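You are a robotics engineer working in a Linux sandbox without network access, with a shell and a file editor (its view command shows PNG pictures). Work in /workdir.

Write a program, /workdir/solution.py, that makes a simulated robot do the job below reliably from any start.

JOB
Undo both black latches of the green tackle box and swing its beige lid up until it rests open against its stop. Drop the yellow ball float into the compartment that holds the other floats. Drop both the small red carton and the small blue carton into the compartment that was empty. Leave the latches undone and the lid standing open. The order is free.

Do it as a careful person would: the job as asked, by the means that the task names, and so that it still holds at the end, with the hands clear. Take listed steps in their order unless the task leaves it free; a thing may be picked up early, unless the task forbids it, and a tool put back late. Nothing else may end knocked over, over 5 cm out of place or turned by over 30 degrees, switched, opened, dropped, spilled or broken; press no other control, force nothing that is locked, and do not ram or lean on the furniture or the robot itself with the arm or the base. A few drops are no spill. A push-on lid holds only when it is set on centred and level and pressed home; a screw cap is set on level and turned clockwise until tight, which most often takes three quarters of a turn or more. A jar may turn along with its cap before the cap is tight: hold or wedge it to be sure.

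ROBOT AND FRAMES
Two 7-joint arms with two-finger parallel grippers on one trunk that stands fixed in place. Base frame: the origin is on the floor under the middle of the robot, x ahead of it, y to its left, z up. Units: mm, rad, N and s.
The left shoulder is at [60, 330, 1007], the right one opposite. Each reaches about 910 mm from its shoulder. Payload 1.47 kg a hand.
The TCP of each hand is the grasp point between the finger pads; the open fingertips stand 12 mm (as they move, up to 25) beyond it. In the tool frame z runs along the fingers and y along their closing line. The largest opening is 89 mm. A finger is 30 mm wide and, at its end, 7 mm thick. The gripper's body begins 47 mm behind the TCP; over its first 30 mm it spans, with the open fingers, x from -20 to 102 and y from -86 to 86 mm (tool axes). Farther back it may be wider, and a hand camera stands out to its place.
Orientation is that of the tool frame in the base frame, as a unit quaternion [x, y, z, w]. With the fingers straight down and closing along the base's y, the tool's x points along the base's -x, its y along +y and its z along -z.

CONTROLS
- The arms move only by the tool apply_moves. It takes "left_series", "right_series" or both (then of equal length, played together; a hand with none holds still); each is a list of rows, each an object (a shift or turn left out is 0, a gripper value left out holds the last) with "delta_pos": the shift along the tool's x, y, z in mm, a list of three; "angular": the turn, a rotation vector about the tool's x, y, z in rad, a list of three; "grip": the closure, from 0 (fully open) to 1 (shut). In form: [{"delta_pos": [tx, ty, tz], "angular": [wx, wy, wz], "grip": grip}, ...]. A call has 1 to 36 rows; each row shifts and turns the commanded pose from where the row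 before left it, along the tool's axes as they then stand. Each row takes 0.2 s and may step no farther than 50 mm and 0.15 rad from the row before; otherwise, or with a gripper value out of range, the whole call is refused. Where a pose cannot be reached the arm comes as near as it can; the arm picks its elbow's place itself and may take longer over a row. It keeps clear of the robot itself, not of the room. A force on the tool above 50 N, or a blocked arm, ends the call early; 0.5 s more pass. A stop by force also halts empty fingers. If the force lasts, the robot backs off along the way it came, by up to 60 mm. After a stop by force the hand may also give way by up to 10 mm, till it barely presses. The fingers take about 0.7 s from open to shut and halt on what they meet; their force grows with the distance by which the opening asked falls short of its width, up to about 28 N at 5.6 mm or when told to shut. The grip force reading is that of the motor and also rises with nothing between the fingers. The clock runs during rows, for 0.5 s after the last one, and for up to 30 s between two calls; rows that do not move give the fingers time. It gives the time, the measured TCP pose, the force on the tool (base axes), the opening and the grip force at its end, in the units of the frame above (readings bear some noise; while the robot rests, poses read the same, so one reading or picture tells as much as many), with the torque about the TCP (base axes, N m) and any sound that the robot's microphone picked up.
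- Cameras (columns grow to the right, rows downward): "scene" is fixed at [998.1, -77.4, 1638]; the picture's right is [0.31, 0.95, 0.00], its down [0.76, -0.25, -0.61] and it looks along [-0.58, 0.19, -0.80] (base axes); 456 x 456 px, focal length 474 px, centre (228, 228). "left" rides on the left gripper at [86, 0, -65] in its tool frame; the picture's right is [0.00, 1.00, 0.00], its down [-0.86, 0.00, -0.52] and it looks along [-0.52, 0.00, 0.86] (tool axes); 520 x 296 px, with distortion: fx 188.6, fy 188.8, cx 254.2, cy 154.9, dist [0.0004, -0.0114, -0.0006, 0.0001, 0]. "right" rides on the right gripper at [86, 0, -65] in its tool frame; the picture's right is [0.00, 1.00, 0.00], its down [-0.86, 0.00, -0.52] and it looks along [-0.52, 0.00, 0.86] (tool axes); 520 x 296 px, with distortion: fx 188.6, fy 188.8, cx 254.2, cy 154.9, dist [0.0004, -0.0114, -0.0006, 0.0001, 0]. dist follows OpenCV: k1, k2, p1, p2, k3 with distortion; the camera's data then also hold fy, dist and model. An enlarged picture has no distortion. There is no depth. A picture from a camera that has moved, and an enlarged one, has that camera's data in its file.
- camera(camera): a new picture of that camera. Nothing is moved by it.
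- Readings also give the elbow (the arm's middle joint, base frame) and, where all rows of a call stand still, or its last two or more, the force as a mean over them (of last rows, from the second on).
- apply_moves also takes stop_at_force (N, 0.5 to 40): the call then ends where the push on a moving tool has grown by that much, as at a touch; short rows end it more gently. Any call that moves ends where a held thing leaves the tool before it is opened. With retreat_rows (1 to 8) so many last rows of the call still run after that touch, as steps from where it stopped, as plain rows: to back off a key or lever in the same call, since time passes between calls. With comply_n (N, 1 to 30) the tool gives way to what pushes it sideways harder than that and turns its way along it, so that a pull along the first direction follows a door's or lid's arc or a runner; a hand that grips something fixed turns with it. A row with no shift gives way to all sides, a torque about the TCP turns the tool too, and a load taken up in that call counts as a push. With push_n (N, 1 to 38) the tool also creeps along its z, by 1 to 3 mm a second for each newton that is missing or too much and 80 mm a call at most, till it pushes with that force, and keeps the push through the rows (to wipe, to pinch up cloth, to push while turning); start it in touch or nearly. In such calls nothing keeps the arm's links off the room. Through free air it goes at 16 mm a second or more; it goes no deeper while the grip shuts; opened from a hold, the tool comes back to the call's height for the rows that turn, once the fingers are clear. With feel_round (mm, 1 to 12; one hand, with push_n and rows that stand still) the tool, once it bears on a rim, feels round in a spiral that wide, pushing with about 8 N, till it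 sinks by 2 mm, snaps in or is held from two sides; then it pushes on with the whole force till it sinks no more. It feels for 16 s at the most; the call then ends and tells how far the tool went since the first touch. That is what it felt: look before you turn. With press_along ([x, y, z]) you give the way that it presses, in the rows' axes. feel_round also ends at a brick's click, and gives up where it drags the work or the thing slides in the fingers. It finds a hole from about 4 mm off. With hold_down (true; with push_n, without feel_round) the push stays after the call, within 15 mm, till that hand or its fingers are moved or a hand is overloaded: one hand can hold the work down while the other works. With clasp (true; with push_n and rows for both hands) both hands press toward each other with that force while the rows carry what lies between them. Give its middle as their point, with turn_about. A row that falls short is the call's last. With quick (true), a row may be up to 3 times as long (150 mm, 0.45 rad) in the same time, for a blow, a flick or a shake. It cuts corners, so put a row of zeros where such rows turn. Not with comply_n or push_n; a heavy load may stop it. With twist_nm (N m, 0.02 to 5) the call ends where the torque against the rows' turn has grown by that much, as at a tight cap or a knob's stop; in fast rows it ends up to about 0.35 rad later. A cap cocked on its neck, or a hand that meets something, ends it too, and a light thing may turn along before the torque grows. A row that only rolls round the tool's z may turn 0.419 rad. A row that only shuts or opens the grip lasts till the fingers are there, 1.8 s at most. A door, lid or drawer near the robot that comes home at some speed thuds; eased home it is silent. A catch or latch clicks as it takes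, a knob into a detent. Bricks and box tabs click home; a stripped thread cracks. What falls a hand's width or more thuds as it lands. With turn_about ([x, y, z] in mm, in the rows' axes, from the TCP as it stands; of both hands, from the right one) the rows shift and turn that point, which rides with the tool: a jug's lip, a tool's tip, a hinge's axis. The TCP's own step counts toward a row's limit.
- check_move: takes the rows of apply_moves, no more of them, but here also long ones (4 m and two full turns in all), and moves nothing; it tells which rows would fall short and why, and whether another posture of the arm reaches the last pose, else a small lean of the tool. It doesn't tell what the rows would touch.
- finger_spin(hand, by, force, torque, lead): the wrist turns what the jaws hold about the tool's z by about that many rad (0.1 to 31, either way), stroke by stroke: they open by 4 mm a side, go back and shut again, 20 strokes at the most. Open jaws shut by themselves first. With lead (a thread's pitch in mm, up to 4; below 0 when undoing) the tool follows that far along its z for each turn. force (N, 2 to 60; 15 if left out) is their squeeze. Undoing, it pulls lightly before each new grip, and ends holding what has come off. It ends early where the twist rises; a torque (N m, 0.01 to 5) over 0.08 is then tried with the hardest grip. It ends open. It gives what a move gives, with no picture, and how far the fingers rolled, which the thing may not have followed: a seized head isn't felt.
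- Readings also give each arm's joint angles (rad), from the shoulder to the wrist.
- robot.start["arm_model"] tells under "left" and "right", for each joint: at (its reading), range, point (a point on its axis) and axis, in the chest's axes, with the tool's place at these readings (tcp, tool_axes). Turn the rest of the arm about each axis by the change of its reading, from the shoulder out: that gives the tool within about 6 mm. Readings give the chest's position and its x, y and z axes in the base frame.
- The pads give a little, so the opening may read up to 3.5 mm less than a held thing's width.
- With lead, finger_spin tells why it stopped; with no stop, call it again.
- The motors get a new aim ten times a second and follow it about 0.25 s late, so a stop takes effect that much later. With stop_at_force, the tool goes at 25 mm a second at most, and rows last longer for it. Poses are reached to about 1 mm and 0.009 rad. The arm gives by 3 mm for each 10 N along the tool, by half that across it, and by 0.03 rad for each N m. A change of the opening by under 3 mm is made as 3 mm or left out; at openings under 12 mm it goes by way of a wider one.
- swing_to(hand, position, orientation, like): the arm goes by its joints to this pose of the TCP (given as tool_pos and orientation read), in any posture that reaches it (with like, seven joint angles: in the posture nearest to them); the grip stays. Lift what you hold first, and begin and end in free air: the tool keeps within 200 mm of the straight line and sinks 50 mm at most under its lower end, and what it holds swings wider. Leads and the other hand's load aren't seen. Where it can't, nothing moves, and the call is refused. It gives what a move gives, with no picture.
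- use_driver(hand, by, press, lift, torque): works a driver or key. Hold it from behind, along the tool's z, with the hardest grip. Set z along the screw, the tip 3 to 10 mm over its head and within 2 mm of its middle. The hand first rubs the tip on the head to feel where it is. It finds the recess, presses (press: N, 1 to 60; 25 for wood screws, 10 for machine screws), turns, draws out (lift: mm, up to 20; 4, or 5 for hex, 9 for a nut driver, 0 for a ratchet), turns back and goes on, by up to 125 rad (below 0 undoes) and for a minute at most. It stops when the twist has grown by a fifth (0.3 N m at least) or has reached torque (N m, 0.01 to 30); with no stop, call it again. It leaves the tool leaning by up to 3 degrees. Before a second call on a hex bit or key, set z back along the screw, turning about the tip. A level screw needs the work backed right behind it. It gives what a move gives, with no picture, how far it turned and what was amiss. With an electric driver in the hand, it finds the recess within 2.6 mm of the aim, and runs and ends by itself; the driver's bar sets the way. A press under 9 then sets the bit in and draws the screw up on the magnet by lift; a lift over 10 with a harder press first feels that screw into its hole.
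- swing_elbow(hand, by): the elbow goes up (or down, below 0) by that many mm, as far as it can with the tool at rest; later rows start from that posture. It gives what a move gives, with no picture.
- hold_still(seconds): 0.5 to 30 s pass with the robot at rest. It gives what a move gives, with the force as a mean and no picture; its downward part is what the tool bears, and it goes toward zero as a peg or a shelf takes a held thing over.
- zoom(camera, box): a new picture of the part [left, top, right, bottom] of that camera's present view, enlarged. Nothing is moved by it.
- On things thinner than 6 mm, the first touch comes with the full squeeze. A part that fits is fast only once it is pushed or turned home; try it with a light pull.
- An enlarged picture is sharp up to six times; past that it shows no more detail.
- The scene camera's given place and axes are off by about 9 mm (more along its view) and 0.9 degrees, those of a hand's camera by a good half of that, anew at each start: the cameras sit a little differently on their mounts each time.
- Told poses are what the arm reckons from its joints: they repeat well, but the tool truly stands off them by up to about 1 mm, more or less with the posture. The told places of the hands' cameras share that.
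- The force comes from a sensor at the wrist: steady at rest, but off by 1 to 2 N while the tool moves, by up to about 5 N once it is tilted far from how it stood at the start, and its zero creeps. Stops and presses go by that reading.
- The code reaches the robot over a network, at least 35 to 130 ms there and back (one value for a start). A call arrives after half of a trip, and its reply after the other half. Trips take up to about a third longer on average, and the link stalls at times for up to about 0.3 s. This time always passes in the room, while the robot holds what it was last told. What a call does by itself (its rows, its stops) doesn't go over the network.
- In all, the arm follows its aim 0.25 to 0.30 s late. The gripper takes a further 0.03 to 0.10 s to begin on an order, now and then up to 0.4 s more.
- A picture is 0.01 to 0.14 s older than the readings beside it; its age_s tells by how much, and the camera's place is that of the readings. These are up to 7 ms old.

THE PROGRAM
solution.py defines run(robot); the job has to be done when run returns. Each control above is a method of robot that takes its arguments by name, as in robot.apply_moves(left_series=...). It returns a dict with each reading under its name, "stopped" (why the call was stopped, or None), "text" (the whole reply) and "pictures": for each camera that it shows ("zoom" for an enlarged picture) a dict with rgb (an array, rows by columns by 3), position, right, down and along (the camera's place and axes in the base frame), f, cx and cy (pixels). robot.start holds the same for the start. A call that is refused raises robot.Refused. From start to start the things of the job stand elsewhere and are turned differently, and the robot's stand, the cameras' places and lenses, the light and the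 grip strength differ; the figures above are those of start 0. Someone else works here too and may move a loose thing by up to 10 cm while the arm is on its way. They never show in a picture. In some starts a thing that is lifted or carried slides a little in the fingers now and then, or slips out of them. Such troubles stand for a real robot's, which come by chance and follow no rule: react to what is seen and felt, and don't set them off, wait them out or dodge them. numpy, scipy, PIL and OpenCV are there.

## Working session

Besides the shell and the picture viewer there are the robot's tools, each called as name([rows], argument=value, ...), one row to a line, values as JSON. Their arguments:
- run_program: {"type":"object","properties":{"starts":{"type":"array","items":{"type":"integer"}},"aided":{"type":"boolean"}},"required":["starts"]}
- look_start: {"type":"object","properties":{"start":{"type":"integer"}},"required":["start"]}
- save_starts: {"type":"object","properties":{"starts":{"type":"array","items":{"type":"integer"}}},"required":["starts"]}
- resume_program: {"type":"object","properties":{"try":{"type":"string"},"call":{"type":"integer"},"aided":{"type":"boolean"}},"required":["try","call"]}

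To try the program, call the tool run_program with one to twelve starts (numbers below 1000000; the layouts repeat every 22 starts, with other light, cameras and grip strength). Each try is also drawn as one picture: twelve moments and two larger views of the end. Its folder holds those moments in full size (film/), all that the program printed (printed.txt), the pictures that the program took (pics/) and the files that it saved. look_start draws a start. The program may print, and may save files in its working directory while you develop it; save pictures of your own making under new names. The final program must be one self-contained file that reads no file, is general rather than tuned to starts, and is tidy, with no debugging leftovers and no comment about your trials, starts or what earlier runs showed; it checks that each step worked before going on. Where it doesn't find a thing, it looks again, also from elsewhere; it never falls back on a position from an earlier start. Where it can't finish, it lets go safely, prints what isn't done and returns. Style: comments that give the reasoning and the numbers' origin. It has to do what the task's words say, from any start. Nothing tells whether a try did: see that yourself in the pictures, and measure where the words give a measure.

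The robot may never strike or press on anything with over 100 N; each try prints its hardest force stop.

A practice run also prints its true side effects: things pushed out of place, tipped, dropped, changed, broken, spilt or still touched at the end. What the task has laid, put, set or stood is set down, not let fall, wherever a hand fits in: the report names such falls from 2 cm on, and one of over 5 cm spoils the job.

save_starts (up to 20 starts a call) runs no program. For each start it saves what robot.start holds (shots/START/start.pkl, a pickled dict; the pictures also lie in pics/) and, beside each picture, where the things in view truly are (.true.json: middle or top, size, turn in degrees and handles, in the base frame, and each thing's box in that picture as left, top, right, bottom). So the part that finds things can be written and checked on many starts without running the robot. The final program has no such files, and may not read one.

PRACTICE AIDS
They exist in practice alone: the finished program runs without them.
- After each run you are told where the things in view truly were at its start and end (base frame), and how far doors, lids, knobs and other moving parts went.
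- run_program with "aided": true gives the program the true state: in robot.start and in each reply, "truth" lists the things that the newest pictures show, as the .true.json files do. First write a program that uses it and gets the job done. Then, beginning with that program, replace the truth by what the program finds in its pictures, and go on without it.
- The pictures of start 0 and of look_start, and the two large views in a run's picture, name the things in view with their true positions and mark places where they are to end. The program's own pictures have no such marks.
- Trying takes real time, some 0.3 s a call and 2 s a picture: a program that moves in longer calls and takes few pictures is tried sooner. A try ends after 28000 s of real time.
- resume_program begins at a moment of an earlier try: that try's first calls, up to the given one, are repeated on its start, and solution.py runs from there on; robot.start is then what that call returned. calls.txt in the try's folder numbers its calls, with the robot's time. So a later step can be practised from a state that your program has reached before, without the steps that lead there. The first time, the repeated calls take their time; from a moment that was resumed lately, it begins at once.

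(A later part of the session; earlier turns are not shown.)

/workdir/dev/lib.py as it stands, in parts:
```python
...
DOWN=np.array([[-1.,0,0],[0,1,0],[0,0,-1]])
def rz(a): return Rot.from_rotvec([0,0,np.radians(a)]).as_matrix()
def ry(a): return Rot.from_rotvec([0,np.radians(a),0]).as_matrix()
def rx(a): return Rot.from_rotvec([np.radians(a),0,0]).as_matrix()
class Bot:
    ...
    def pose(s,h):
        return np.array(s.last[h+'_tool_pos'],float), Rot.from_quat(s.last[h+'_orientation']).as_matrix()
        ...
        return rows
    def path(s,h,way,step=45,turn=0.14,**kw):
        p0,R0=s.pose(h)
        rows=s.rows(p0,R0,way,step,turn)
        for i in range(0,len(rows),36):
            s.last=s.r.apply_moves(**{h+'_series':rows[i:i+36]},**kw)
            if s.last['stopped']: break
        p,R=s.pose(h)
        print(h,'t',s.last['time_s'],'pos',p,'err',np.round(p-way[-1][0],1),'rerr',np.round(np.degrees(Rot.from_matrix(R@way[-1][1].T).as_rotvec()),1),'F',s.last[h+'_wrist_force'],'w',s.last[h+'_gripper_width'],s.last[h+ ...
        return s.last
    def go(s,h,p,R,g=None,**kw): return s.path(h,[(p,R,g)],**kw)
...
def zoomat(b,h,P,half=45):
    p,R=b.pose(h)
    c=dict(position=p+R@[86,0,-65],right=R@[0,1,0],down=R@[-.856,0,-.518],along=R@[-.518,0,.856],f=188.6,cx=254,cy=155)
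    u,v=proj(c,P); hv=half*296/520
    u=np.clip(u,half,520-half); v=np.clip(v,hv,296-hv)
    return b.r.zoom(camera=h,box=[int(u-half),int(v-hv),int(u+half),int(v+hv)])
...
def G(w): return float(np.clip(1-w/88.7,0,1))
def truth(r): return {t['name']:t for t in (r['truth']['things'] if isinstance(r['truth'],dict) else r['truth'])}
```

View /workdir/m.png

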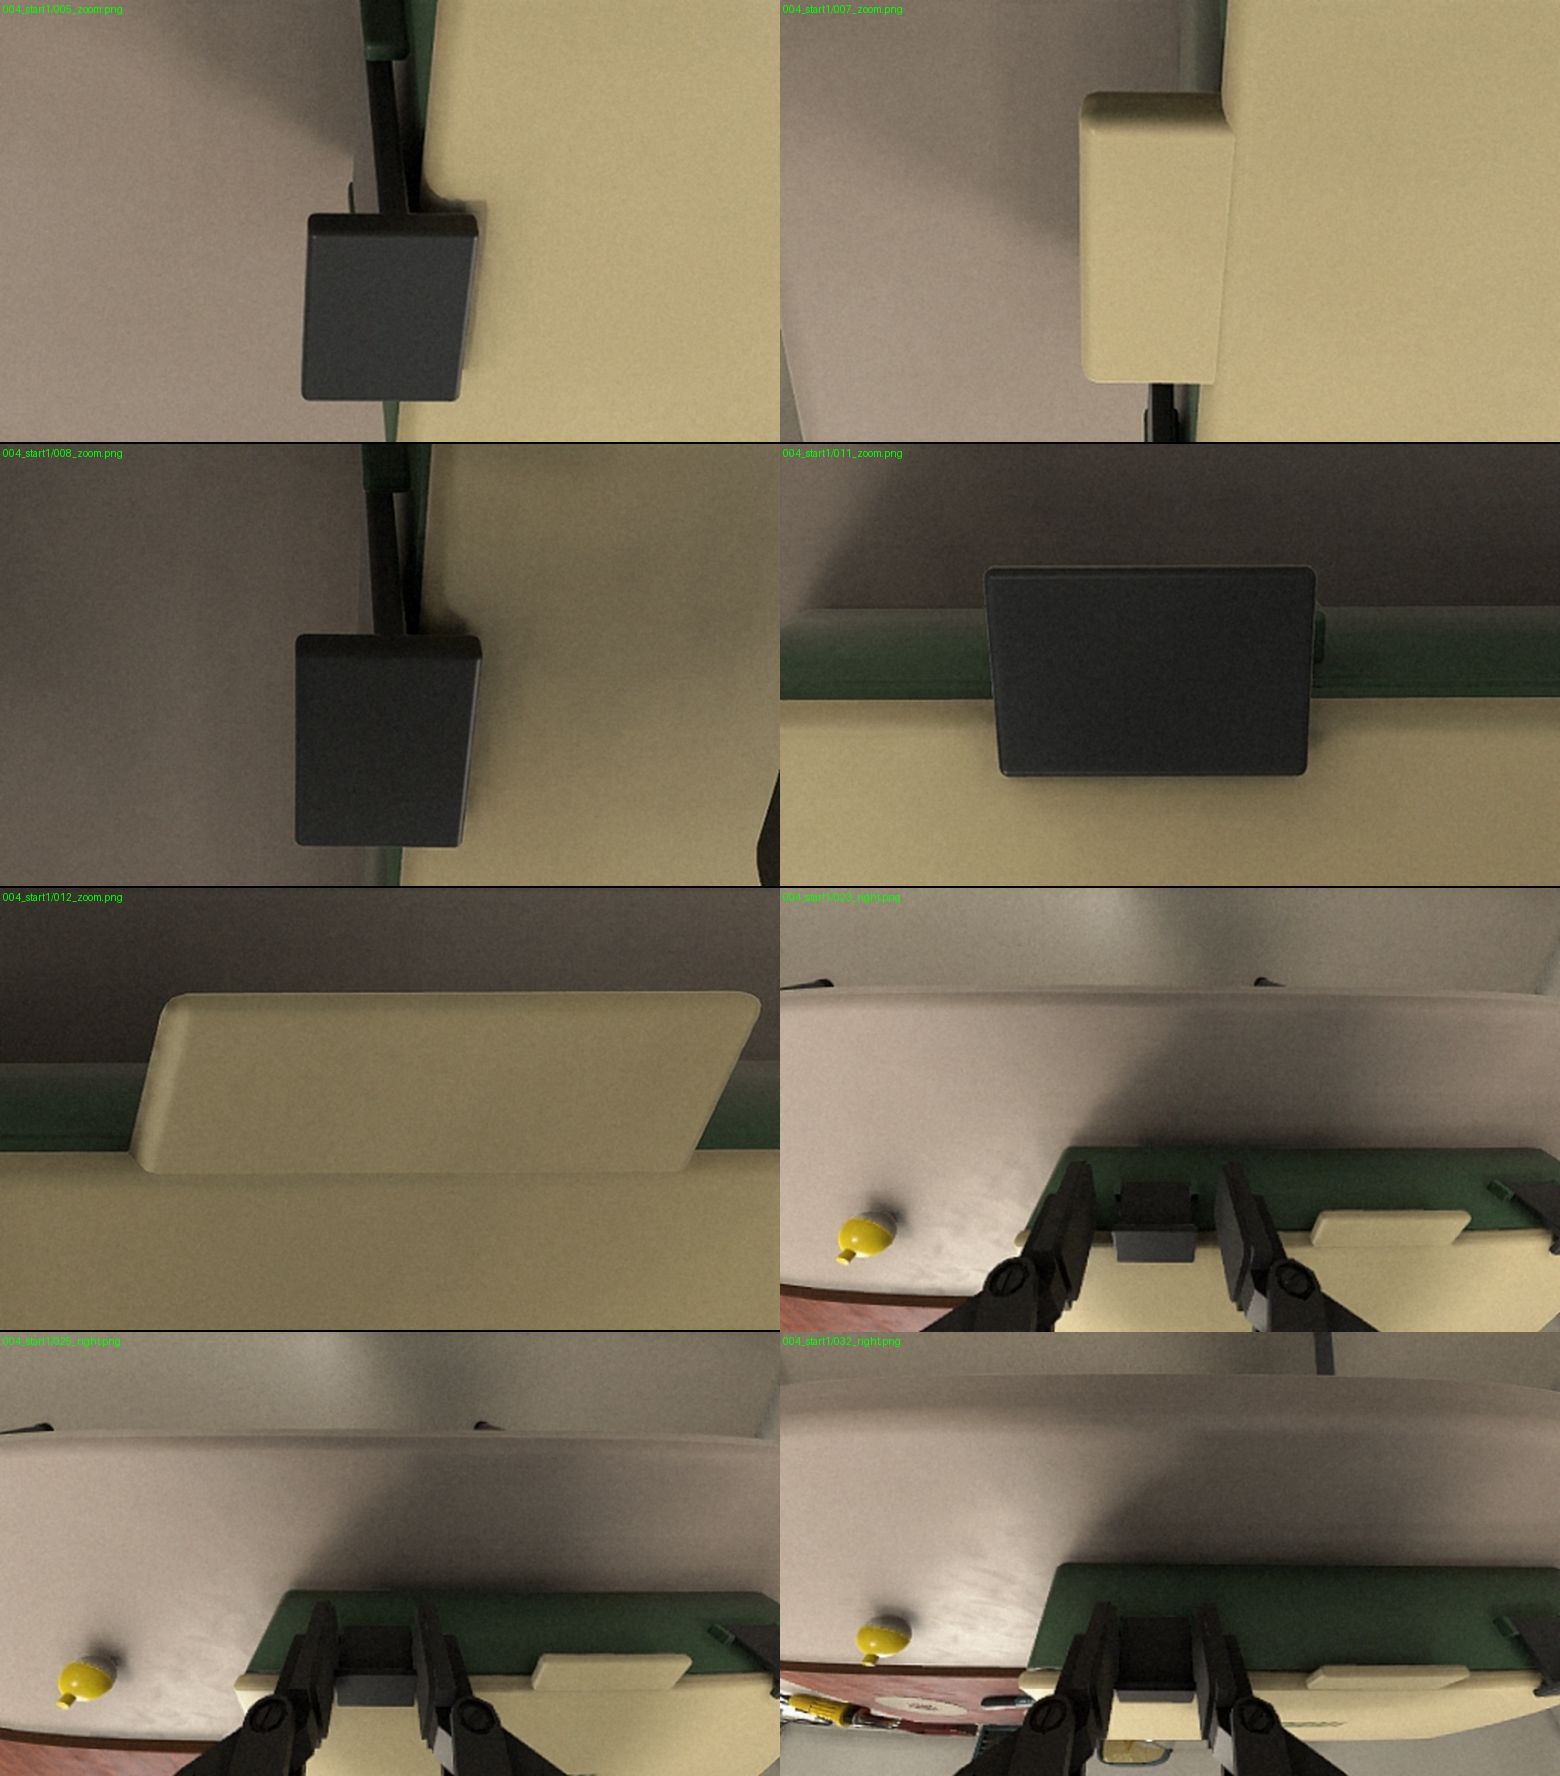

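```bash
cd /workdir; cat > dev/e1.py <<'E'
def show(robot,h):
    r=robot.camera(camera=h)
    print({k:(v.get('now'),v['centre']) for k,v in truth(r).items() if 'tackle' in k})
def run(robot):
    b=Bot(robot)
    Y=50
    for h,o,s in (('right','left',-1),('left','right',1)):
        b.go(o,[640,Y-s*125,920],DOWN,1)
        b.go(h,[596,Y+s*95,920],DOWN,1)
        b.go(o,[640,Y-s*125,862],DOWN,1)
        b.go(o,[640,Y-s*125,845],DOWN,stop_at_force=3)
        b.last=robot.apply_moves(**{o+'_series':[{}]*6},push_n=25,hold_down=True); print(b.last[o+'_tool_pos'],b.last[o+'_wrist_force'],b.last['stopped'])
        b.go(h,[596,Y+s*95,862],DOWN,1)
        b.go(h,[596,Y+s*95,845],DOWN,stop_at_force=2)
        z=b.pose(h)[0][2]+0.5
        for x in (594,588,586,584,582,580,577,574,570,565):
            r=b.go(h,[x,Y+s*95,z],DOWN)
            print('     other',r[o+'_wrist_force'])
            if x in(584,574,565): show(robot,h)
        b.go(h,[552,Y+s*95,z-6],DOWN)
        b.go(h,[538,Y+s*95,z-6],DOWN)
        show(robot,h)
        b.go(h,[538,Y+s*95,z-14],DOWN,stop_at_force=6)
        show(robot,h)
        b.go(h,[538,Y+s*95,920],DOWN)
        b.go(o,[640,Y-s*125,920],DOWN)
        show(robot,h)
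E
cat dev/lib.py dev/e1.py > solution.py
```

```text
(no output)
```

run_program(starts=[1], aided=true)

```text
start 1: the program ran to its end; ended at 51 s after 56 calls; force stops 0; side effects: none; picture: runs/005_start1/film.png
truly, at the start (base frame, mm): left tackle box latch middle [561.0, 145.0, 823.0], turned to -0.0 degrees (shut 0.0, open 80.0); right tackle box latch middle [561.0, -45.0, 823.0], turned to -0.0 degrees (shut 0.0, open 80.0); tackle box lid middle [649.0, 50.0, 827.0], turned to -0.0 degrees (shut 0.0, open 104.0); fishing float middle [637.0, -254.0, 778.0], turned 63.0 degrees; carton of swivels middle [515.0, -472.0, 770.0], turned 158.0 degrees; carton of snaps middle [651.0, 314.0, 770.0], turned 162.0 degrees
truly, at the end (base frame, mm): left tackle box latch middle [517.0, 145.0, 823.0], turned to 0.0 degrees (shut 0.0, open 80.0); right tackle box latch middle [510.0, -45.0, 823.0], turned to 0.0 degrees (shut 0.0, open 80.0); tackle box lid middle [601.0, 47.0, 827.0], turned to -0.0 degrees (shut 0.0, open 104.0); fishing float middle [637.0, -254.0, 778.0], turned 63.0 degrees; carton of swivels middle [515.0, -472.0, 770.0], turned 158.0 degrees; carton of snaps middle [651.0, 314.0, 770.0], turned 162.0 degrees; tackle box middle [602.0, 47.0, 791.0], turned -92.0 degrees; marker pen middle [816.0, -194.0, 779.0], turned -169.0 degrees; steel dish middle [815.0, 0.0, 771.0], turned -87.0 degrees; pierced flasher leaf middle [816.0, 0.0, 765.0], turned -85.0 degrees; marker cap middle [825.0, -246.0, 780.0], turned -169.0 degrees; rough flasher leaf middle [815.0, 134.0, 761.0], turned -70.0 degrees; smooth flasher leaf middle [825.0, 206.0, 761.0], turned -98.0 degrees; spindle cover middle [965.0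, -15.0, 788.0], turned -90.0 degrees; spare disc middle [965.0, -15.0, 771.0], turned -16.0 degrees; spare disc middle [965.0, -15.0, 770.0], turned -53.0 degrees
truly, parts that move: left tackle box latch turns from 0 (shut) to 80 (open) degrees: -0 at the start, -0 to 0.4 on the way, 0 at the end; right tackle box latch turns from 0 (shut) to 80 (open) degrees: -0 at the start, -0 to 0.6 on the way, 0 at the end; tackle box lid turns from 0 (shut) to 104 (open) degrees: -0 at the start, -0 to -0 on the way, -0 at the end
, -0.3, -1.2] w 0.0 22.7 stop None [] []
     other [-6.4, -2.5, 24.6]
left t 41.9 pos [577.2 144.8 855.9] err [ 0.2 -0.2  0.6] rerr [0.2 0.1 0.1] F [5.9, 0.0, -0.1] w 0.0 22.8 stop None [] []
     other [-5.9, -1.8, 24.4]
left t 42.7 pos [574.5 144.5 856.1] err [ 0.5 -0.5  0.8] rerr [-0.2  0.  -0.3] F [5.4, -0.9, 0.1] w 0.0 22.6 stop None [] []
     other [-5.6, -1.2, 24.2]
{'left tackle box latch': (0.3, [550.0, 153.0, 823.0]), 'right tackle box latch': (-0.0, [517.0, -34.0, 823.0]), 'tackle box lid': (-0.0, [620.0, 44.0, 826.0]), 'tackle box': (None, [621.0, 44.0, 791.0])}
left t 43.6 pos [570.8 144.1 856.1] err [ 0.8 -0.9  0.8] rerr [ 0.  -0.5  0.2] F [7.2, -1.2, 0.5] w 0.0 22.6 stop None [] []
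     other [-5.9, -0.8, 24.4]
left t 44.4 pos [565.1 143.9 856. ] err [ 0.1 -1.1  0.7] rerr [-0.1  0.2 -0.3] F [7.0, -2.9, 2.1] w 0.0 22.4 stop None [] []
     other [-5.8, 1.0, 24.0]
{'left tackle box latch': (0.4, [541.0, 152.0, 823.0]), 'right tackle box latch': (0.0, [515.0, -36.0, 823.0]), 'tackle box lid': (-0.0, [615.0, 46.0, 826.0]), 'tackle box': (None, [616.0, 46.0, 791.0])}
left t 45.3 pos [554.1 143.7 854.7] err [ 2.1 -1.3  5.4] rerr [-0.2 -0.2  0.2] F [8.1, -3.6, 8.3] w 0.0 21.9 stop None [] []
left t 46.1 pos [542.2 143.2 854.9] err [ 4.2 -1.8  5.6] rerr [-0.5 -1.1 -0.2] F [13.1, -5.8, 12.6] w 0.0 22.4 stop None [] []
{'left tackle box latch': (0.4, [518.0, 149.0, 823.0]), 'right tackle box latch': (-0.0, [510.0, -41.0, 823.0]), 'tackle box lid': (-0.0, [601.0, 51.0, 826.0]), 'tackle box': (None, [603.0, 50.0, 791.0])}
left t 47.2 pos [542.  142.8 855.4] err [ 4.  -2.2 14.1] rerr [-0.5 -0.9 -0.2] F [1.1, -0.3, 0.5] w 0.0 22.9 stop stopped in row 1 (left hand): the force on the tool changed by as much as was asked; the commanded pose now lies on the row's line, as far along as the tool got [] []
{'left tackle box latch': (0.0, [517.0, 147.0, 823.0]), 'right tackle box latch': (-0.0, [511.0, -43.0, 823.0]), 'tackle box lid': (-0.0, [602.0, 49.0, 826.0]), 'tackle box': (None, [603.0, 49.0, 791.0])}
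left t 49.1 pos [538.6 144.9 919.2] err [ 0.6 -0.1 -0.8] rerr [ 0.3  0.1 -0.1] F [-0.5, -0.1, -0.2] w 0.0 22.5 stop None [] []
right t 50.8 pos [639.4 -82.7 900.4] err [ -0.6  -7.7 -19.6] rerr [-0.6  0.3 -0.3] F [-0.1, -0.5, 0.0] w 0.0 22.1 stop None [] []
{'left tackle box latch': (0.0, [517.0, 145.0, 823.0]), 'right tackle box latch': (0.0, [510.0, -45.0, 823.0]), 'tackle box lid': (-0.0, [601.0, 47.0, 827.0]), 'tackle box': (None, [602.0, 47.0, 791.0])}
```

```bash
cd /workdir; cut -c1-230 $(ls -d runs/* | tail -1)/printed.txt | head -60
```

```text
left t 3.4 pos [640.3 173.7 920.8] err [ 0.3 -1.3  0.8] rerr [ 0.1  0.1 -0.1] F [0.1, -0.5, -0.2] w 0.0 23.2 stop None [] []
right t 5.6 pos [596.2 -45.1 920.9] err [ 0.2 -0.1  0.9] rerr [0. 0. 0.] F [0.2, -0.2, 0.9] w 0.0 23.2 stop None [] []
left t 6.8 pos [639.5 175.6 861.6] err [-0.5  0.6 -0.4] rerr [-0.3  0.  -0.1] F [-0.5, -0.3, -0.3] w 0.0 22.3 stop None [] []
left t 8.0 pos [640.1 175.1 854.8] err [0.1 0.1 9.8] rerr [-0.3 -0.1 -0.1] F [-0.3, 0.0, 0.6] w 0.0 21.6 stop stopped in row 1 (left hand): the force on the tool changed by as much as was asked; the commanded pose now lies on the 
[642.3, 174.7, 854.7] [-9.6, 2.4, 25.5] None
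right t 10.8 pos [596.3 -45.7 861.8] err [ 0.3 -0.7 -0.2] rerr [-0.1  0.   0. ] F [0.2, 0.0, 0.4] w 0.0 22.9 stop None [] []
right t 12.1 pos [595.7 -44.3 854.5] err [-0.3  0.7  9.5] rerr [-0.1  0.1  0.1] F [0.1, 0.0, 0.0] w 0.0 22.3 stop stopped in row 1 (right hand): the force on the tool changed by as much as was asked; the commanded pose now lies on
right t 12.9 pos [594.1 -45.7 855.1] err [ 0.1 -0.7  0.1] rerr [-0.1  0.   0. ] F [0.0, -0.2, 0.0] w 0.0 22.8 stop None [] []
     other [-7.5, 1.7, 24.8]
right t 13.8 pos [587.8 -44.7 854.4] err [-0.2  0.3 -0.6] rerr [-0.1  0.   0. ] F [0.0, -0.1, -0.1] w 0.0 23.0 stop None [] []
     other [-7.2, 1.9, 24.5]
right t 14.6 pos [587.6 -45.5 855.2] err [ 1.6 -0.5  0.2] rerr [0.3 0.  0. ] F [2.9, 0.9, -0.3] w 0.0 22.8 stop None [] []
     other [-7.0, 2.0, 24.1]
right t 15.4 pos [585.3 -45.4 855.6] err [ 1.3 -0.4  0.6] rerr [ 0.2 -0.3 -0.3] F [5.9, 1.0, 0.0] w 0.0 22.2 stop None [] []
     other [-7.5, 1.6, 24.3]
{'left tackle box latch': (0.0, [563.0, 145.0, 823.0]), 'right tackle box latch': (0.3, [561.0, -45.0, 823.0]), 'tackle box lid': (-0.0, [650.0, 49.0, 826.0]), 'tackle box': (None, [651.0, 49.0, 791.0])}
right t 16.2 pos [581.8 -44.7 856.2] err [-0.2  0.3  1.2] rerr [-0.2 -0.1 -0.1] F [6.0, 1.4, -0.7] w 0.0 22.7 stop None [] []
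     other [-7.5, 1.1, 24.2]
right t 17.0 pos [580.8 -44.8 856.3] err [0.8 0.2 1.3] rerr [ 0.1 -0.1  0.2] F [6.6, 0.9, 1.0] w 0.0 22.4 stop None [] []
     other [-7.6, 0.8, 24.4]
right t 17.8 pos [578.6 -44.7 856.4] err [1.6 0.3 1.4] rerr [ 0.2 -0.2  0.2] F [7.1, 1.4, 3.7] w 0.0 23.0 stop None [] []
     other [-7.4, 0.2, 24.3]
right t 18.6 pos [573.3 -44.7 854.4] err [-0.7  0.3 -0.6] rerr [-0.1  0.  -0.1] F [6.5, 1.0, 2.7] w 0.0 21.4 stop None [] []
     other [-7.6, -0.6, 24.2]
{'left tackle box latch': (-0.0, [561.0, 146.0, 823.0]), 'right tackle box latch': (0.2, [548.0, -43.0, 823.0]), 'tackle box lid': (-0.0, [642.0, 46.0, 826.0]), 'tackle box': (None, [644.0, 46.0, 791.0])}
right t 19.4 pos [569.6 -44.2 854.7] err [-0.4  0.8 -0.3] rerr [ 0.  -0.1 -0.1] F [7.5, 2.5, 2.1] w 0.0 23.0 stop None [] []
     other [-7.7, -1.1, 24.1]
right t 20.2 pos [564.4 -45.5 854.5] err [-0.6 -0.5 -0.5] rerr [-0.1  0.   0. ] F [7.3, 3.0, 0.9] w 0.0 22.4 stop None [] []
     other [-7.9, -2.1, 24.3]
{'left tackle box latch': (-0.0, [560.0, 148.0, 823.0]), 'right tackle box latch': (0.3, [540.0, -41.0, 823.0]), 'tackle box lid': (-0.0, [637.0, 44.0, 826.0]), 'tackle box': (None, [638.0, 44.0, 791.0])}
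right t 21.1 pos [554.6 -44.  854.3] err [2.6 1.  5.3] rerr [ 0.3 -0.1 -0.3] F [9.8, 3.8, 6.1] w 0.0 21.9 stop None [] []
right t 21.9 pos [540.6 -41.5 854.4] err [2.6 3.5 5.4] rerr [ 0.8 -0.3  0.2] F [11.8, 7.0, 13.2] w 0.0 22.1 stop None [] []
{'left tackle box latch': (-0.0, [555.0, 150.0, 823.0]), 'right tackle box latch': (0.6, [516.0, -36.0, 823.0]), 'tackle box lid': (-0.0, [622.0, 39.0, 826.0]), 'tackle box': (None, [623.0, 39.0, 791.0])}
right t 23.1 pos [541.3 -42.3 854.4] err [ 3.3  2.7 13.4] rerr [ 0.9 -0.5  0.1] F [1.7, -0.7, 0.4] w 0.0 22.9 stop stopped in row 1 (right hand): the force on the tool changed by as much as was asked; the commanded pose now lies o
{'left tackle box latch': (0.0, [557.0, 153.0, 823.0]), 'right tackle box latch': (0.1, [517.0, -33.0, 823.0]), 'tackle box lid': (-0.0, [623.0, 41.0, 826.0]), 'tackle box': (None, [624.0, 41.0, 791.0])}
right t 24.9 pos [538.1 -44.3 919.5] err [ 0.1  0.7 -0.5] rerr [-0.2  0.1  0.1] F [0.1, 0.0, 0.0] w 0.0 23.1 stop None [] []
left t 25.9 pos [637.4 180.3 901.1] err [ -2.6   5.3 -18.9] rerr [0.6 0.2 0.5] F [-0.5, -0.1, -0.3] w 0.0 23.0 stop None [] []
{'left tackle box latch': (-0.0, [558.0, 154.0, 823.0]), 'right tackle box latch': (0.0, [516.0, -31.0, 823.0]), 'tackle box lid': (-0.0, [622.0, 42.0, 827.0]), 'tackle box': (None, [624.0, 42.0, 791.0])}
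right t 28.0 pos [639.6 -74.1 921.3] err [-0.4  0.9  1.3] rerr [ 0.5 -0.1  0.2] F [0.0, -0.2, -0.1] w 0.0 22.8 stop None [] []
left t 29.8 pos [597.  145.6 919.1] err [ 1.   0.6 -0.9] rerr [0.2 0.  0. ] F [-0.2, 0.0, -0.6] w 0.0 22.7 stop None [] []
right t 30.9 pos [639.8 -76.3 862.4] err [-0.2 -1.3  0.4] rerr [-0.3  0.  -0.3] F [0.2, -0.3, -0.1] w 0.0 22.8 stop None [] []
right t 32.2 pos [639.9 -75.5 854.7] err [-0.1 -0.5  9.7] rerr [-0.3  0.  -0.3] F [0.2, -0.1, 0.5] w 0.0 22.7 stop stopped in row 1 (right hand): the force on the tool changed by as much as was asked; the commanded pose now lies o
[642.2, -74.8, 854.3] [-8.0, -3.6, 25.2] None
left t 35.1 pos [595.5 145.5 861.8] err [-0.5  0.5 -0.2] rerr [ 0.2 -0.1  0. ] F [-0.5, 0.2, -0.4] w 0.0 22.8 stop None [] []
left t 36.4 pos [595.8 144.3 854.8] err [-0.2 -0.7  9.8] rerr [-0.1  0.1  0.1] F [0.5, 0.4, 1.1] w 0.0 21.9 stop stopped in row 1 (left hand): the force on the tool changed by as much as was asked; the commanded pose now lies on t
left t 37.1 pos [593.9 145.3 854.9] err [-0.1  0.3 -0.4] rerr [-0.1  0.2  0. ] F [0.0, 0.0, -0.3] w 0.0 23.0 stop None [] []
     other [-7.3, -3.2, 24.9]
left t 37.9 pos [588.5 144.8 855.4] err [ 0.5 -0.2  0.1] rerr [ 0.2 -0.2  0. ] F [-0.4, 0.1, -0.2] w 0.0 22.7 stop None [] []
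     other [-7.0, -3.1, 24.7]
left t 38.7 pos [586.2 145.2 855.4] err [0.2 0.2 0.1] rerr [-0.1  0.2  0. ] F [0.0, 0.2, 0.0] w 0.0 22.8 stop None [] []
     other [-7.0, -3.0, 24.9]
left t 39.5 pos [583.7 144.9 855.1] err [-0.3 -0.1 -0.2] rerr [ 0.1 -0.3  0. ] F [-0.2, 0.0, -0.3] w 0.0 22.2 stop None [] []
     other [-7.0, -3.1, 24.8]
{'left tackle box latch': (-0.0, [559.0, 154.0, 823.0]), 'right tackle box latch': (-0.0, [519.0, -31.0, 823.0]), 'tackle box lid': (-0.0, [625.0, 43.0, 826.0]), 'tackle box': (None, [626.0, 43.0, 791.0])}
left t 40.4 pos [583.2 145.5 855.6] err [1.2 0.5 0.3] rerr [-0.2 -0.1  0. ] F [2.5, -0.5, -1.4] w 0.0 22.4 stop None [] []
     other [-7.1, -3.1, 24.9]
left t 41.1 pos [581.3 145.4 856. ] err [1.3 0.4 0.7] rerr [-0.2 -0.3  0.1] F [5.3, -0.3, -1.2] w 0.0 22.7 stop None [] []
     other [-6.4, -2.5, 24.6]
left t 41.9 pos [577.2 144.8 855.9] err [ 0.2 -0.2  0.6] rerr [0.2 0.1 0.1] F [5.9, 0.0, -0.1] w 0.0 22.8 stop None [] []
     other [-5.9, -1.8, 24.4]
```

```bash
cd /workdir; python3 - <<'E'
s=open('dev/lib.py').read()
a=s.index('    def path(');b=s.index('    def go(')
s=s[:a]+'''    def path(s,h,way,step=45,turn=0.14,quiet=False,**kw):
        p0,R0=s.cmd[h]
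        rows=s.rows(p0,R0,way,step,turn)
        for i in range(0,len(rows),36):
            s.last=s.r.apply_moves(**{h+'_series':rows[i:i+36]},**kw)
            if s.last['stopped']: break
        p,R=s.pose(h)
        s.cmd[h]=(p,R) if s.last['stopped'] else (np.array(way[-1][0],float),way[-1][1])
        extra=[l for l in s.last['text'].split('\\n') if not l.startswith(('left','right','chest','time'))]
        if not quiet: print(h[0],s.last['time_s'],p,'e',np.round(p-way[-1][0],1),'re',round(np.degrees(Rot.from_matrix(R@way[-1][1].T).magnitude()),1),'F',s.last[h+'_wrist_force'],'w',s.last[h+'_gripper_width'],[e[:90] for e in extra])
        return s.last
'''+s[b:]
s=s.replace("s.n=0\n","s.cmd={h:s.pose(h) for h in ('left','right')}\n")
s+='''
def show(robot,h):
    r=robot.camera(camera=h)
    print('   ',[(k[:6],v.get('now'),v['centre']) for k,v in truth(r).items() if 'tackle box l' in k])
'''
open('dev/lib.py','w').write(s)
E
cat > dev/e1.py <<'E'
def run(robot):
    b=Bot(robot)
    T=truth(robot.start); X,Y,_=T['tackle box lid']['centre']; X+=1
    for h,o,s in (('right','left',-1),('left','right',1)):
        yl=Y+s*95
        Rv=rz(-s*170)@DOWN
        Rh=rx(s*25)@Rv
        tp=np.array([X+62,yl-s*15,830.]); P=tp-25*Rh[:,2]+[0,0,3]
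        b.path(o,[([500,-s*200,1020],rz(-s*80)@DOWN,1),(P+[0,0,70],Rh),(P+[0,0,8],Rh)],quiet=True)
        b.go(o,P-[0,0,8],Rh,stop_at_force=3)
        b.go(o,b.cmd[o][0]-[0,0,10],Rh,step=3)
        b.go(o,b.cmd[o][0]-[0,0,3],Rh,step=3)
        b.path(h,[([X-150,yl,960],DOWN,1),([X-54,yl,900],DOWN),([X-54,yl,860],DOWN)])
        b.go(h,[X-54,yl,845],DOWN,stop_at_force=2)
        z=b.pose(h)[0][2]+0.5
        for x in (-60,-63,-65,-67,-69,-71,-73,-76,-80,-85):
            r=b.go(h,[X+x,yl,z],DOWN)
            print('     other',r[o+'_wrist_force'])
            if x in(-69,-76,-85): show(robot,h)
        robot.camera(camera='scene')
        b.go(h,[X-98,yl,z-6],DOWN)
        b.go(h,[X-112,yl,z-6],DOWN)
        show(robot,h)
        b.go(h,[X-112,yl,z-14],DOWN,stop_at_force=6)
        show(robot,h)
        b.path(h,[([X-112,yl,920],DOWN),([450,s*250,1020],DOWN)],quiet=True)
        b.path(o,[(P+[0,0,70],Rh),([500,-s*200,1020],rz(-s*80)@DOWN),([450,-s*250,1020],DOWN)],quiet=True)
        show(robot,h)
E
cat dev/lib.py dev/e1.py > solution.py
```

```text
(no output)
```

run_program(starts=[1], aided=true)

```text
start 1: the program ran to its end; ended at 59 s after 56 calls; force stops 0; side effects: none; picture: runs/006_start1/film.png
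truly, at the start (base frame, mm): left tackle box latch middle [561.0, 145.0, 823.0], turned to -0.0 degrees (shut 0.0, open 80.0); right tackle box latch middle [561.0, -45.0, 823.0], turned to -0.0 degrees (shut 0.0, open 80.0); tackle box lid middle [649.0, 50.0, 827.0], turned to -0.0 degrees (shut 0.0, open 104.0); fishing float middle [637.0, -254.0, 778.0], turned 63.0 degrees; carton of swivels middle [515.0, -472.0, 770.0], turned 158.0 degrees; carton of snaps middle [651.0, 314.0, 770.0], turned 162.0 degrees
truly, at the end (base frame, mm): left tackle box latch middle [546.0, 147.0, 823.0], turned to 0.0 degrees (shut 0.0, open 80.0); right tackle box latch middle [516.0, -40.0, 823.0], turned to 0.0 degrees (shut 0.0, open 80.0); tackle box lid middle [617.0, 40.0, 827.0], turned to -0.0 degrees (shut 0.0, open 104.0); fishing float middle [637.0, -254.0, 778.0], turned 63.0 degrees; carton of swivels middle [515.0, -472.0, 770.0], turned 158.0 degrees; carton of snaps middle [651.0, 314.0, 770.0], turned 162.0 degrees; tackle box middle [618.0, 40.0, 791.0], turned -99.0 degrees; steel dish middle [815.0, 0.0, 771.0], turned -87.0 degrees; rough flasher leaf middle [815.0, 134.0, 761.0], turned -70.0 degrees; pierced flasher leaf middle [816.0, 0.0, 765.0], turned -85.0 degrees; smooth flasher leaf middle [825.0, 206.0, 761.0], turned -98.0 degrees; sanding block middle [825.0, 310.0, 776.0], turned -6.0 degrees; spindle cover middle [965.0, -15.0, 788.0], turned -90.0 degrees; marker pen middle [816.0, -194.0, 779.0], turned -169.0 degrees; blank disc middle [955.0, 135.0, 761.0], turned -50.0 degrees; spare disc middle [965.0, -15.0, 771.0], turned -16.0 degrees
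truly, parts that move: left tackle box latch turns from 0 (shut) to 80 (open) degrees: -0 at the start, -0 to -0 on the way, 0 at the end; right tackle box latch turns from 0 (shut) to 80 (open) degrees: -0 at the start, -0 to 0.2 on the way, 0 at the end; tackle box lid turns from 0 (shut) to 104 (open) degrees: -0 at the start, -0 to -0 on the way, -0 at the end
8  73.6 912.8] e [-28.2 -45.8  75.1] re 12.9 F [0.0, -0.3, -0.5] w 0.0 []
r 42.0 [683.6  72.2 909.7] e [-28.4 -47.2  75. ] re 12.9 F [0.0, 0.0, -0.4] w 0.0 []
l 44.1 [597.8 146.1 869.5] e [1.8 1.1 9.5] re 0.5 F [0.0, 0.0, -0.3] w 0.0 []
l 45.3 [597.9 145.8 854.8] e [1.9 0.8 9.8] re 0.6 F [-0.3, 0.5, -0.1] w 0.0 []
l 46.1 [591.3 145.2 865.1] e [1.3 0.2 9.8] re 0.6 F [-0.3, -0.1, -0.3] w 0.0 []
     other [-0.2, -0.3, -0.3]
l 46.9 [588.5 145.7 865.2] e [1.5 0.7 9.9] re 0.6 F [-0.2, -0.1, 0.0] w 0.0 []
     other [0.1, -0.2, -0.4]
l 47.6 [587.2 145.7 865.2] e [2.2 0.7 9.9] re 0.6 F [-0.4, -0.1, -0.2] w 0.0 []
     other [-0.1, -0.1, -0.4]
l 48.4 [584.8 145.4 865.2] e [1.8 0.4 9.9] re 0.6 F [-0.4, -0.1, -0.2] w 0.0 []
     other [-0.1, -0.3, -0.3]
l 49.2 [582.8 145.9 865.2] e [1.8 0.9 9.9] re 0.6 F [-0.4, 0.1, -0.1] w 0.0 []
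     other [-0.1, -0.2, -0.4]
    [('left t', -0.0, [545.0, 148.0, 823.0]), ('right ', 0.0, [515.0, -40.0, 823.0]), ('tackle', -0.0, [617.0, 40.0, 827.0])]
l 50.1 [580.8 145.5 865.4] e [ 1.8  0.5 10.1] re 0.5 F [-0.2, 0.0, 0.0] w 0.0 []
     other [-0.1, -0.2, -0.5]
l 50.9 [578.9 145.9 865. ] e [1.9 0.9 9.7] re 0.6 F [-0.2, 0.1, -0.3] w 0.0 []
     other [0.0, -0.2, -0.4]
l 51.7 [575.6 145.6 864.8] e [1.6 0.6 9.5] re 0.6 F [-0.4, 0.1, -0.3] w 0.0 []
     other [0.0, -0.3, -0.4]
    [('left t', -0.0, [545.0, 148.0, 823.0]), ('right ', 0.0, [515.0, -40.0, 823.0]), ('tackle', -0.0, [617.0, 40.0, 827.0])]
l 52.5 [571.8 145.4 865.3] e [ 1.8  0.4 10. ] re 0.7 F [-0.4, -0.2, -0.2] w 0.0 []
     other [0.0, -0.2, -0.6]
l 53.3 [566.8 145.9 865.4] e [ 1.8  0.9 10.1] re 0.7 F [0.0, 0.0, 0.0] w 0.0 []
     other [-0.1, -0.2, -0.6]
    [('left t', -0.0, [545.0, 148.0, 823.0]), ('right ', 0.0, [515.0, -40.0, 823.0]), ('tackle', -0.0, [617.0, 40.0, 827.0])]
l 54.2 [554.  145.8 859.5] e [ 2.   0.8 10.2] re 0.7 F [-0.2, 0.0, -0.1] w 0.0 []
l 55.0 [539.  145.9 859.1] e [1.  0.9 9.8] re 0.6 F [-0.2, 0.0, -0.2] w 0.0 []
    [('left t', 0.0, [545.0, 148.0, 823.0]), ('right ', 0.0, [515.0, -40.0, 823.0]), ('tackle', -0.0, [617.0, 40.0, 827.0])]
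l 56.1 [539.5 145.9 859.1] e [ 1.5  0.9 17.8] re 0.6 F [-0.3, 0.1, -0.2] w 0.0 ['stopped in row 1 (left hand): the force on the tool changed by as much as was asked; the c']
    [('left t', 0.0, [546.0, 147.0, 823.0]), ('right ', 0.0, [516.0, -40.0, 823.0]), ('tackle', -0.0, [617.0, 40.0, 827.0])]
    [('left t', 0.0, [546.0, 147.0, 823.0]), ('right ', 0.0, [516.0, -40.0, 823.0]), ('tackle', -0.0, [617.0, 40.0, 827.0])]
```

```bash
cd /workdir; cut -c1-200 $(ls -d runs/* | tail -1)/printed.txt | head -36
```

```text
l 6.9 [711.4 -20.  855.3] e [-0.6 -0.6  7.6] re 0.2 F [-0.8, 1.0, 0.6] w 0.0 ['stopped in row 1 (left hand): the force on the tool changed by as much as was asked; the c']
l 8.3 [711.5 -19.8 854. ] e [0.1 0.2 8.7] re 0.3 F [-4.8, 3.4, 10.1] w 0.0 []
l 9.1 [711.9 -20.  854. ] e [ 0.5  0.  11.7] re 0.5 F [-5.2, 4.1, 13.4] w 0.0 []
r 11.8 [595.8 -45.7 859.8] e [-0.2 -0.7 -0.2] re 0.2 F [0.1, 0.0, 0.1] w 0.0 []
r 13.1 [595.9 -45.5 854.6] e [-0.1 -0.5  9.6] re 0.2 F [0.2, -0.3, 0.5] w 0.0 ['stopped in row 1 (right hand): the force on the tool changed by as much as was asked; the ']
r 13.9 [590.  -44.2 854.8] e [ 0.   0.8 -0.3] re 0.3 F [0.0, 0.2, 0.1] w 0.0 []
     other [-0.7, 1.3, 1.7]
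r 14.7 [587.5 -44.6 854.7] e [ 0.5  0.4 -0.4] re 0.3 F [0.2, -0.1, 0.0] w 0.0 []
     other [-1.1, 1.2, 1.9]
r 15.5 [586.3 -44.7 854.8] e [ 1.3  0.3 -0.3] re 0.3 F [3.2, -0.2, -0.1] w 0.0 []
     other [-1.8, 1.3, 1.9]
r 16.3 [584.9 -44.4 855. ] e [ 1.9  0.6 -0.1] re 0.3 F [3.6, -0.1, 0.0] w 0.0 []
     other [-2.1, 1.1, 2.0]
r 17.1 [582.6 -44.3 855.6] e [1.6 0.7 0.5] re 0.3 F [4.0, 0.7, 0.2] w 0.0 []
     other [-2.3, 0.6, 2.1]
    [('left t', -0.0, [560.0, 145.0, 823.0]), ('right ', 0.2, [558.0, -45.0, 823.0]), ('tackle', -0.0, [647.0, 49.0, 827.0])]
r 17.9 [580.6 -44.3 855.8] e [1.6 0.7 0.7] re 0.2 F [4.4, 0.9, -0.1] w 0.0 []
     other [-2.4, 0.3, 2.1]
r 18.7 [578.9 -44.3 856. ] e [1.9 0.7 0.9] re 0.2 F [4.3, 1.0, -0.1] w 0.0 []
     other [-2.3, 0.1, 1.8]
r 19.5 [576.  -44.7 855.7] e [2.  0.3 0.6] re 0.2 F [4.7, 1.1, 0.0] w 0.0 []
     other [-2.5, 0.5, 2.0]
    [('left t', -0.0, [557.0, 145.0, 823.0]), ('right ', 0.2, [551.0, -44.0, 823.0]), ('tackle', -0.0, [642.0, 48.0, 827.0])]
r 20.4 [571.7 -44.2 855.8] e [1.7 0.8 0.7] re 0.3 F [5.2, 1.2, -0.4] w 0.0 []
     other [-2.7, 0.4, 2.8]
r 21.1 [566.6 -44.3 855.6] e [1.6 0.7 0.5] re 0.3 F [4.6, 1.7, -0.5] w 0.0 []
     other [-2.3, 0.3, 2.0]
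    [('left t', -0.0, [554.0, 146.0, 823.0]), ('right ', 0.2, [542.0, -43.0, 823.0]), ('tackle', -0.0, [635.0, 46.0, 827.0])]
r 22.1 [555.8 -43.9 854.6] e [3.8 1.1 5.5] re 0.5 F [6.6, 1.1, 6.0] w 0.0 []
r 22.8 [541.  -43.  854.4] e [3.  2.  5.3] re 0.2 F [4.0, 1.8, 7.0] w 0.0 []
    [('left t', -0.0, [545.0, 147.0, 823.0]), ('right ', 0.2, [516.0, -40.0, 823.0]), ('tackle', -0.0, [617.0, 40.0, 827.0])]
r 24.0 [540.8 -43.1 854.4] e [ 2.8  1.9 13.3] re 0.3 F [0.3, -0.4, 1.2] w 0.0 ['stopped in row 1 (right hand): the force on the tool changed by as much as was asked; the ']
    [('left t', -0.0, [545.0, 148.0, 823.0]), ('right ', 0.0, [515.0, -40.0, 823.0]), ('tackle', -0.0, [617.0, 40.0, 827.0])]
    [('left t', -0.0, [545.0, 148.0, 823.0]), ('right ', 0.0, [515.0, -40.0, 823.0]), ('tackle', -0.0, [617.0, 40.0, 827.0])]
r 38.9 [683.5  73.5 922.8] e [-28.5 -45.9  75.1] re 12.9 F [0.0, -0.2, -0.4] w 0.0 []
r 40.4 [683.8  73.6 912.8] e [-28.2 -45.8  75.1] re 12.9 F [0.0, -0.3, -0.5] w 0.0 []
```

```bash
cd /workdir; python3 - <<'E'
s=open('dev/lib.py').read()
s=s.replace("s.cmd[h]=(p,R) if s.last['stopped'] else","s.cmd[h]=(p,R) if s.last['stopped'] or (np.linalg.norm(p-way[-1][0])>3 and np.linalg.norm(s.last[h+'_wrist_force'])<2.5) else")
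open('dev/lib.py','w').write(s)
E
cat > dev/e1.py <<'E'
def run(robot):
    b=Bot(robot)
    T=truth(robot.start); X,Y,_=T['tackle box lid']['centre']; X+=1
    for h,o,s in (('right','left',-1),):
        yl=Y+s*95
        Rv=rz(-s*170)@DOWN
        Rh=rx(s*25)@Rv
        tp=np.array([X+62,yl-s*15,830.]); P=tp-25*Rh[:,2]+[0,0,3]
        b.path(o,[([500,-s*200,1020],rz(-s*80)@DOWN,1),(P+[0,0,70],Rh),(P+[0,0,8],Rh)],quiet=True)
        b.go(o,P-[0,0,8],Rh,stop_at_force=3,quiet=True)
        b.last=robot.apply_moves(**{o+'_series':[{}]*6},push_n=30,hold_down=True,press_along=(Rh.T@[0,0,-1]).tolist()); print(b.last[o+'_tool_pos'],b.last[o+'_wrist_force'],b.last['stopped'])
        b.path(h,[([X-150,yl,960],DOWN,1),([X-54,yl,900],DOWN),([X-54,yl,860],DOWN)],quiet=True)
        b.go(h,[X-54,yl,845],DOWN,stop_at_force=2,quiet=True)
        z=b.pose(h)[0][2]+0.5
        for x in (-63,-66,-69,-72,-75,-78,-81,-85):
            r=b.go(h,[X+x,yl,z],DOWN,quiet=True)
            print(x,r[h+'_tool_pos'],r[h+'_wrist_force'],r[o+'_wrist_force'],r['text'].split('\n')[-1][:60] if 'chest' not in r['text'].split('\n')[-1] else '')
        show(robot,h)
        b.go(h,[X-98,yl,z-6],DOWN)
        b.go(h,[X-112,yl,z-6],DOWN)
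        show(robot,h)
        b.go(h,[X-112,yl,z-14],DOWN,stop_at_force=6)
        show(robot,h)
        b.path(h,[([X-112,yl,920],DOWN)],quiet=True)
E
cat dev/lib.py dev/e1.py > solution.py
```

```text
(no output)
```

run_program(starts=[1], aided=true)

```text
start 1: the program ran to its end; ended at 23 s after 20 calls; force stops 0; side effects: tackle box lid is still touched; picture: runs/007_start1/film.png
truly, at the start (base frame, mm): left tackle box latch middle [561.0, 145.0, 823.0], turned to -0.0 degrees (shut 0.0, open 80.0); right tackle box latch middle [561.0, -45.0, 823.0], turned to -0.0 degrees (shut 0.0, open 80.0); tackle box lid middle [649.0, 50.0, 827.0], turned to -0.0 degrees (shut 0.0, open 104.0); fishing float middle [637.0, -254.0, 778.0], turned 63.0 degrees; carton of swivels middle [515.0, -472.0, 770.0], turned 158.0 degrees; carton of snaps middle [651.0, 314.0, 770.0], turned 162.0 degrees
truly, at the end (base frame, mm): left tackle box latch middle [563.0, 142.0, 823.0], turned to -0.0 degrees (shut 0.0, open 80.0); right tackle box latch middle [545.0, -48.0, 807.0], turned to 80.0 degrees (shut 0.0, open 80.0); tackle box lid middle [652.0, 48.0, 826.0], turned to -0.0 degrees (shut 0.0, open 104.0); fishing float middle [637.0, -254.0, 778.0], turned 63.0 degrees; carton of swivels middle [515.0, -472.0, 770.0], turned 158.0 degrees; carton of snaps middle [651.0, 314.0, 770.0], turned 162.0 degrees; tackle box middle [653.0, 48.0, 791.0], turned -90.0 degrees; steel dish middle [815.0, 0.0, 771.0], turned -87.0 degrees; pierced flasher leaf middle [816.0, 0.0, 765.0], turned -85.0 degrees; marker pen middle [816.0, -194.0, 779.0], turned -169.0 degrees; rough flasher leaf middle [815.0, 134.0, 761.0], turned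 -70.0 degrees; spindle cover middle [965.0, -15.0, 788.0], turned -90.0 degrees; marker cap middle [825.0, -246.0, 780.0], turned -169.0 degrees; spare disc middle [965.0, -15.0, 771.0], turned -16.0 degrees; spare disc middle [965.0, -15.0, 770.0], turned -53.0 degrees; spare disc middle [965.0, -15.0, 769.0], turned -90.0 degrees
truly, parts that move: left tackle box latch turns from 0 (shut) to 80 (open) degrees: -0 at the start, -0 to -0 on the way, -0 at the end; right tackle box latch turns from 0 (shut) to 80 (open) degrees: -0 at the start, -0 to 80 on the way, 80 at the end; tackle box lid turns from 0 (shut) to 104 (open) degrees: -0 at the start, -0 to -0 on the way, -0 at the end
[713.5, -21.1, 854.0] [-9.2, 6.4, 28.6] None
-63 [588.8, -45.5, 855.1] [4.4, 0.3, 0.1] [-8.0, 5.4, 28.9] 
-66 [588.3, -45.3, 855.5] [9.9, 1.1, 0.0] [-8.2, 5.2, 29.2] 
-69 [580.6, -44.7, 854.9] [0.1, -0.1, 0.0] [-8.0, 4.8, 29.0] 
-72 [577.7, -44.8, 855.0] [0.2, -0.2, 0.0] [-7.7, 5.2, 28.9] 
-75 [575.3, -45.2, 854.6] [0.7, -0.2, 0.5] [-7.4, 5.0, 28.6] 
-78 [572.3, -45.3, 855.2] [0.3, -0.1, 0.0] [-7.2, 4.9, 28.8] 
-81 [568.6, -44.9, 854.9] [0.1, -0.3, -0.1] [-7.0, 4.6, 28.6] 
-85 [564.9, -45.0, 855.2] [0.0, -0.2, 0.0] [-7.3, 4.7, 28.6] 
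    [('left t', -0.0, [563.0, 142.0, 823.0]), ('right ', 45.8, [550.0, -48.0, 817.0]), ('tackle', -0.0, [651.0, 48.0, 826.0])]
r 20.4 [555.8 -45.3 854.2] e [ 3.8 -0.3  5.1] re 0.6 F [3.6, -1.1, 6.0] w 0.0 []
r 21.3 [537.8 -44.7 848.8] e [-0.2  0.3 -0.3] re 0.3 F [0.2, -0.3, -0.1] w 0.0 []
    [('left t', -0.0, [563.0, 142.0, 823.0]), ('right ', 71.5, [546.0, -48.0, 809.0]), ('tackle', -0.0, [651.0, 48.0, 826.0])]
r 22.3 [538.5 -45.2 842.3] e [ 0.5 -0.2  1.2] re 0.3 F [-0.6, -0.6, 1.9] w 0.0 []
    [('left t', -0.0, [563.0, 142.0, 823.0]), ('right ', 80.0, [545.0, -48.0, 807.0]), ('tackle', -0.0, [652.0, 48.0, 826.0])]
```

```bash
cd /workdir; cat > dev/e1.py <<'E'
def run(robot):
    b=Bot(robot)
    T=truth(robot.start); X,Y,_=T['tackle box lid']['centre']; X+=1
    for h,o,s in (('right','left',-1),('left','right',1)):
        yl=Y+s*95
        R=ry(4)@rz(s*90)@DOWN   # lean: which finger is lower
        w=18
        tp=np.array([X-78+3+7+w/2,yl,830.]); P=tp-25*R[:,2]
        b.path(o,[([400,-s*300,1100],DOWN)],quiet=True)
        b.path(h,[(P+[0,0,70],R,G(w)),(P+[0,0,8],R)],quiet=True)
        b.go(h,P-[0,0,8],R,stop_at_force=3)
        zoomat(b,h,tp,60)
        b.last=r=robot.apply_moves(**{h+'_series':[{}]*4},push_n=30); print(r[h+'_tool_pos'],r[h+'_wrist_force'],r[h+'_moment'],r[h+'_gripper_width'],r['stopped'])
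        zoomat(b,h,tp,60)
        for k in range(4):
            w+=4
            b.last=r=robot.apply_moves(**{h+'_series':[{'grip':G(w),'delta_pos':(R.T@[-2,0,0]).tolist()},{}]},push_n=30); print(w,r[h+'_tool_pos'],r[h+'_wrist_force'],r[h+'_moment'],r[h+'_gripper_width'],r[h+'_grip_force'],r['stopped'],r['text'].split('\n')[-1][:60] if 'chest' not in r['text'].split('\n')[-1] else '')
            show(robot,h)
        zoomat(b,h,tp,60)
        b.cmd[h]=b.pose(h)
        b.go(h,b.cmd[h][0]+[0,0,80],R)
        show(robot,h)
E
cat dev/lib.py dev/e1.py > solution.py
```

```text
(no output)
```

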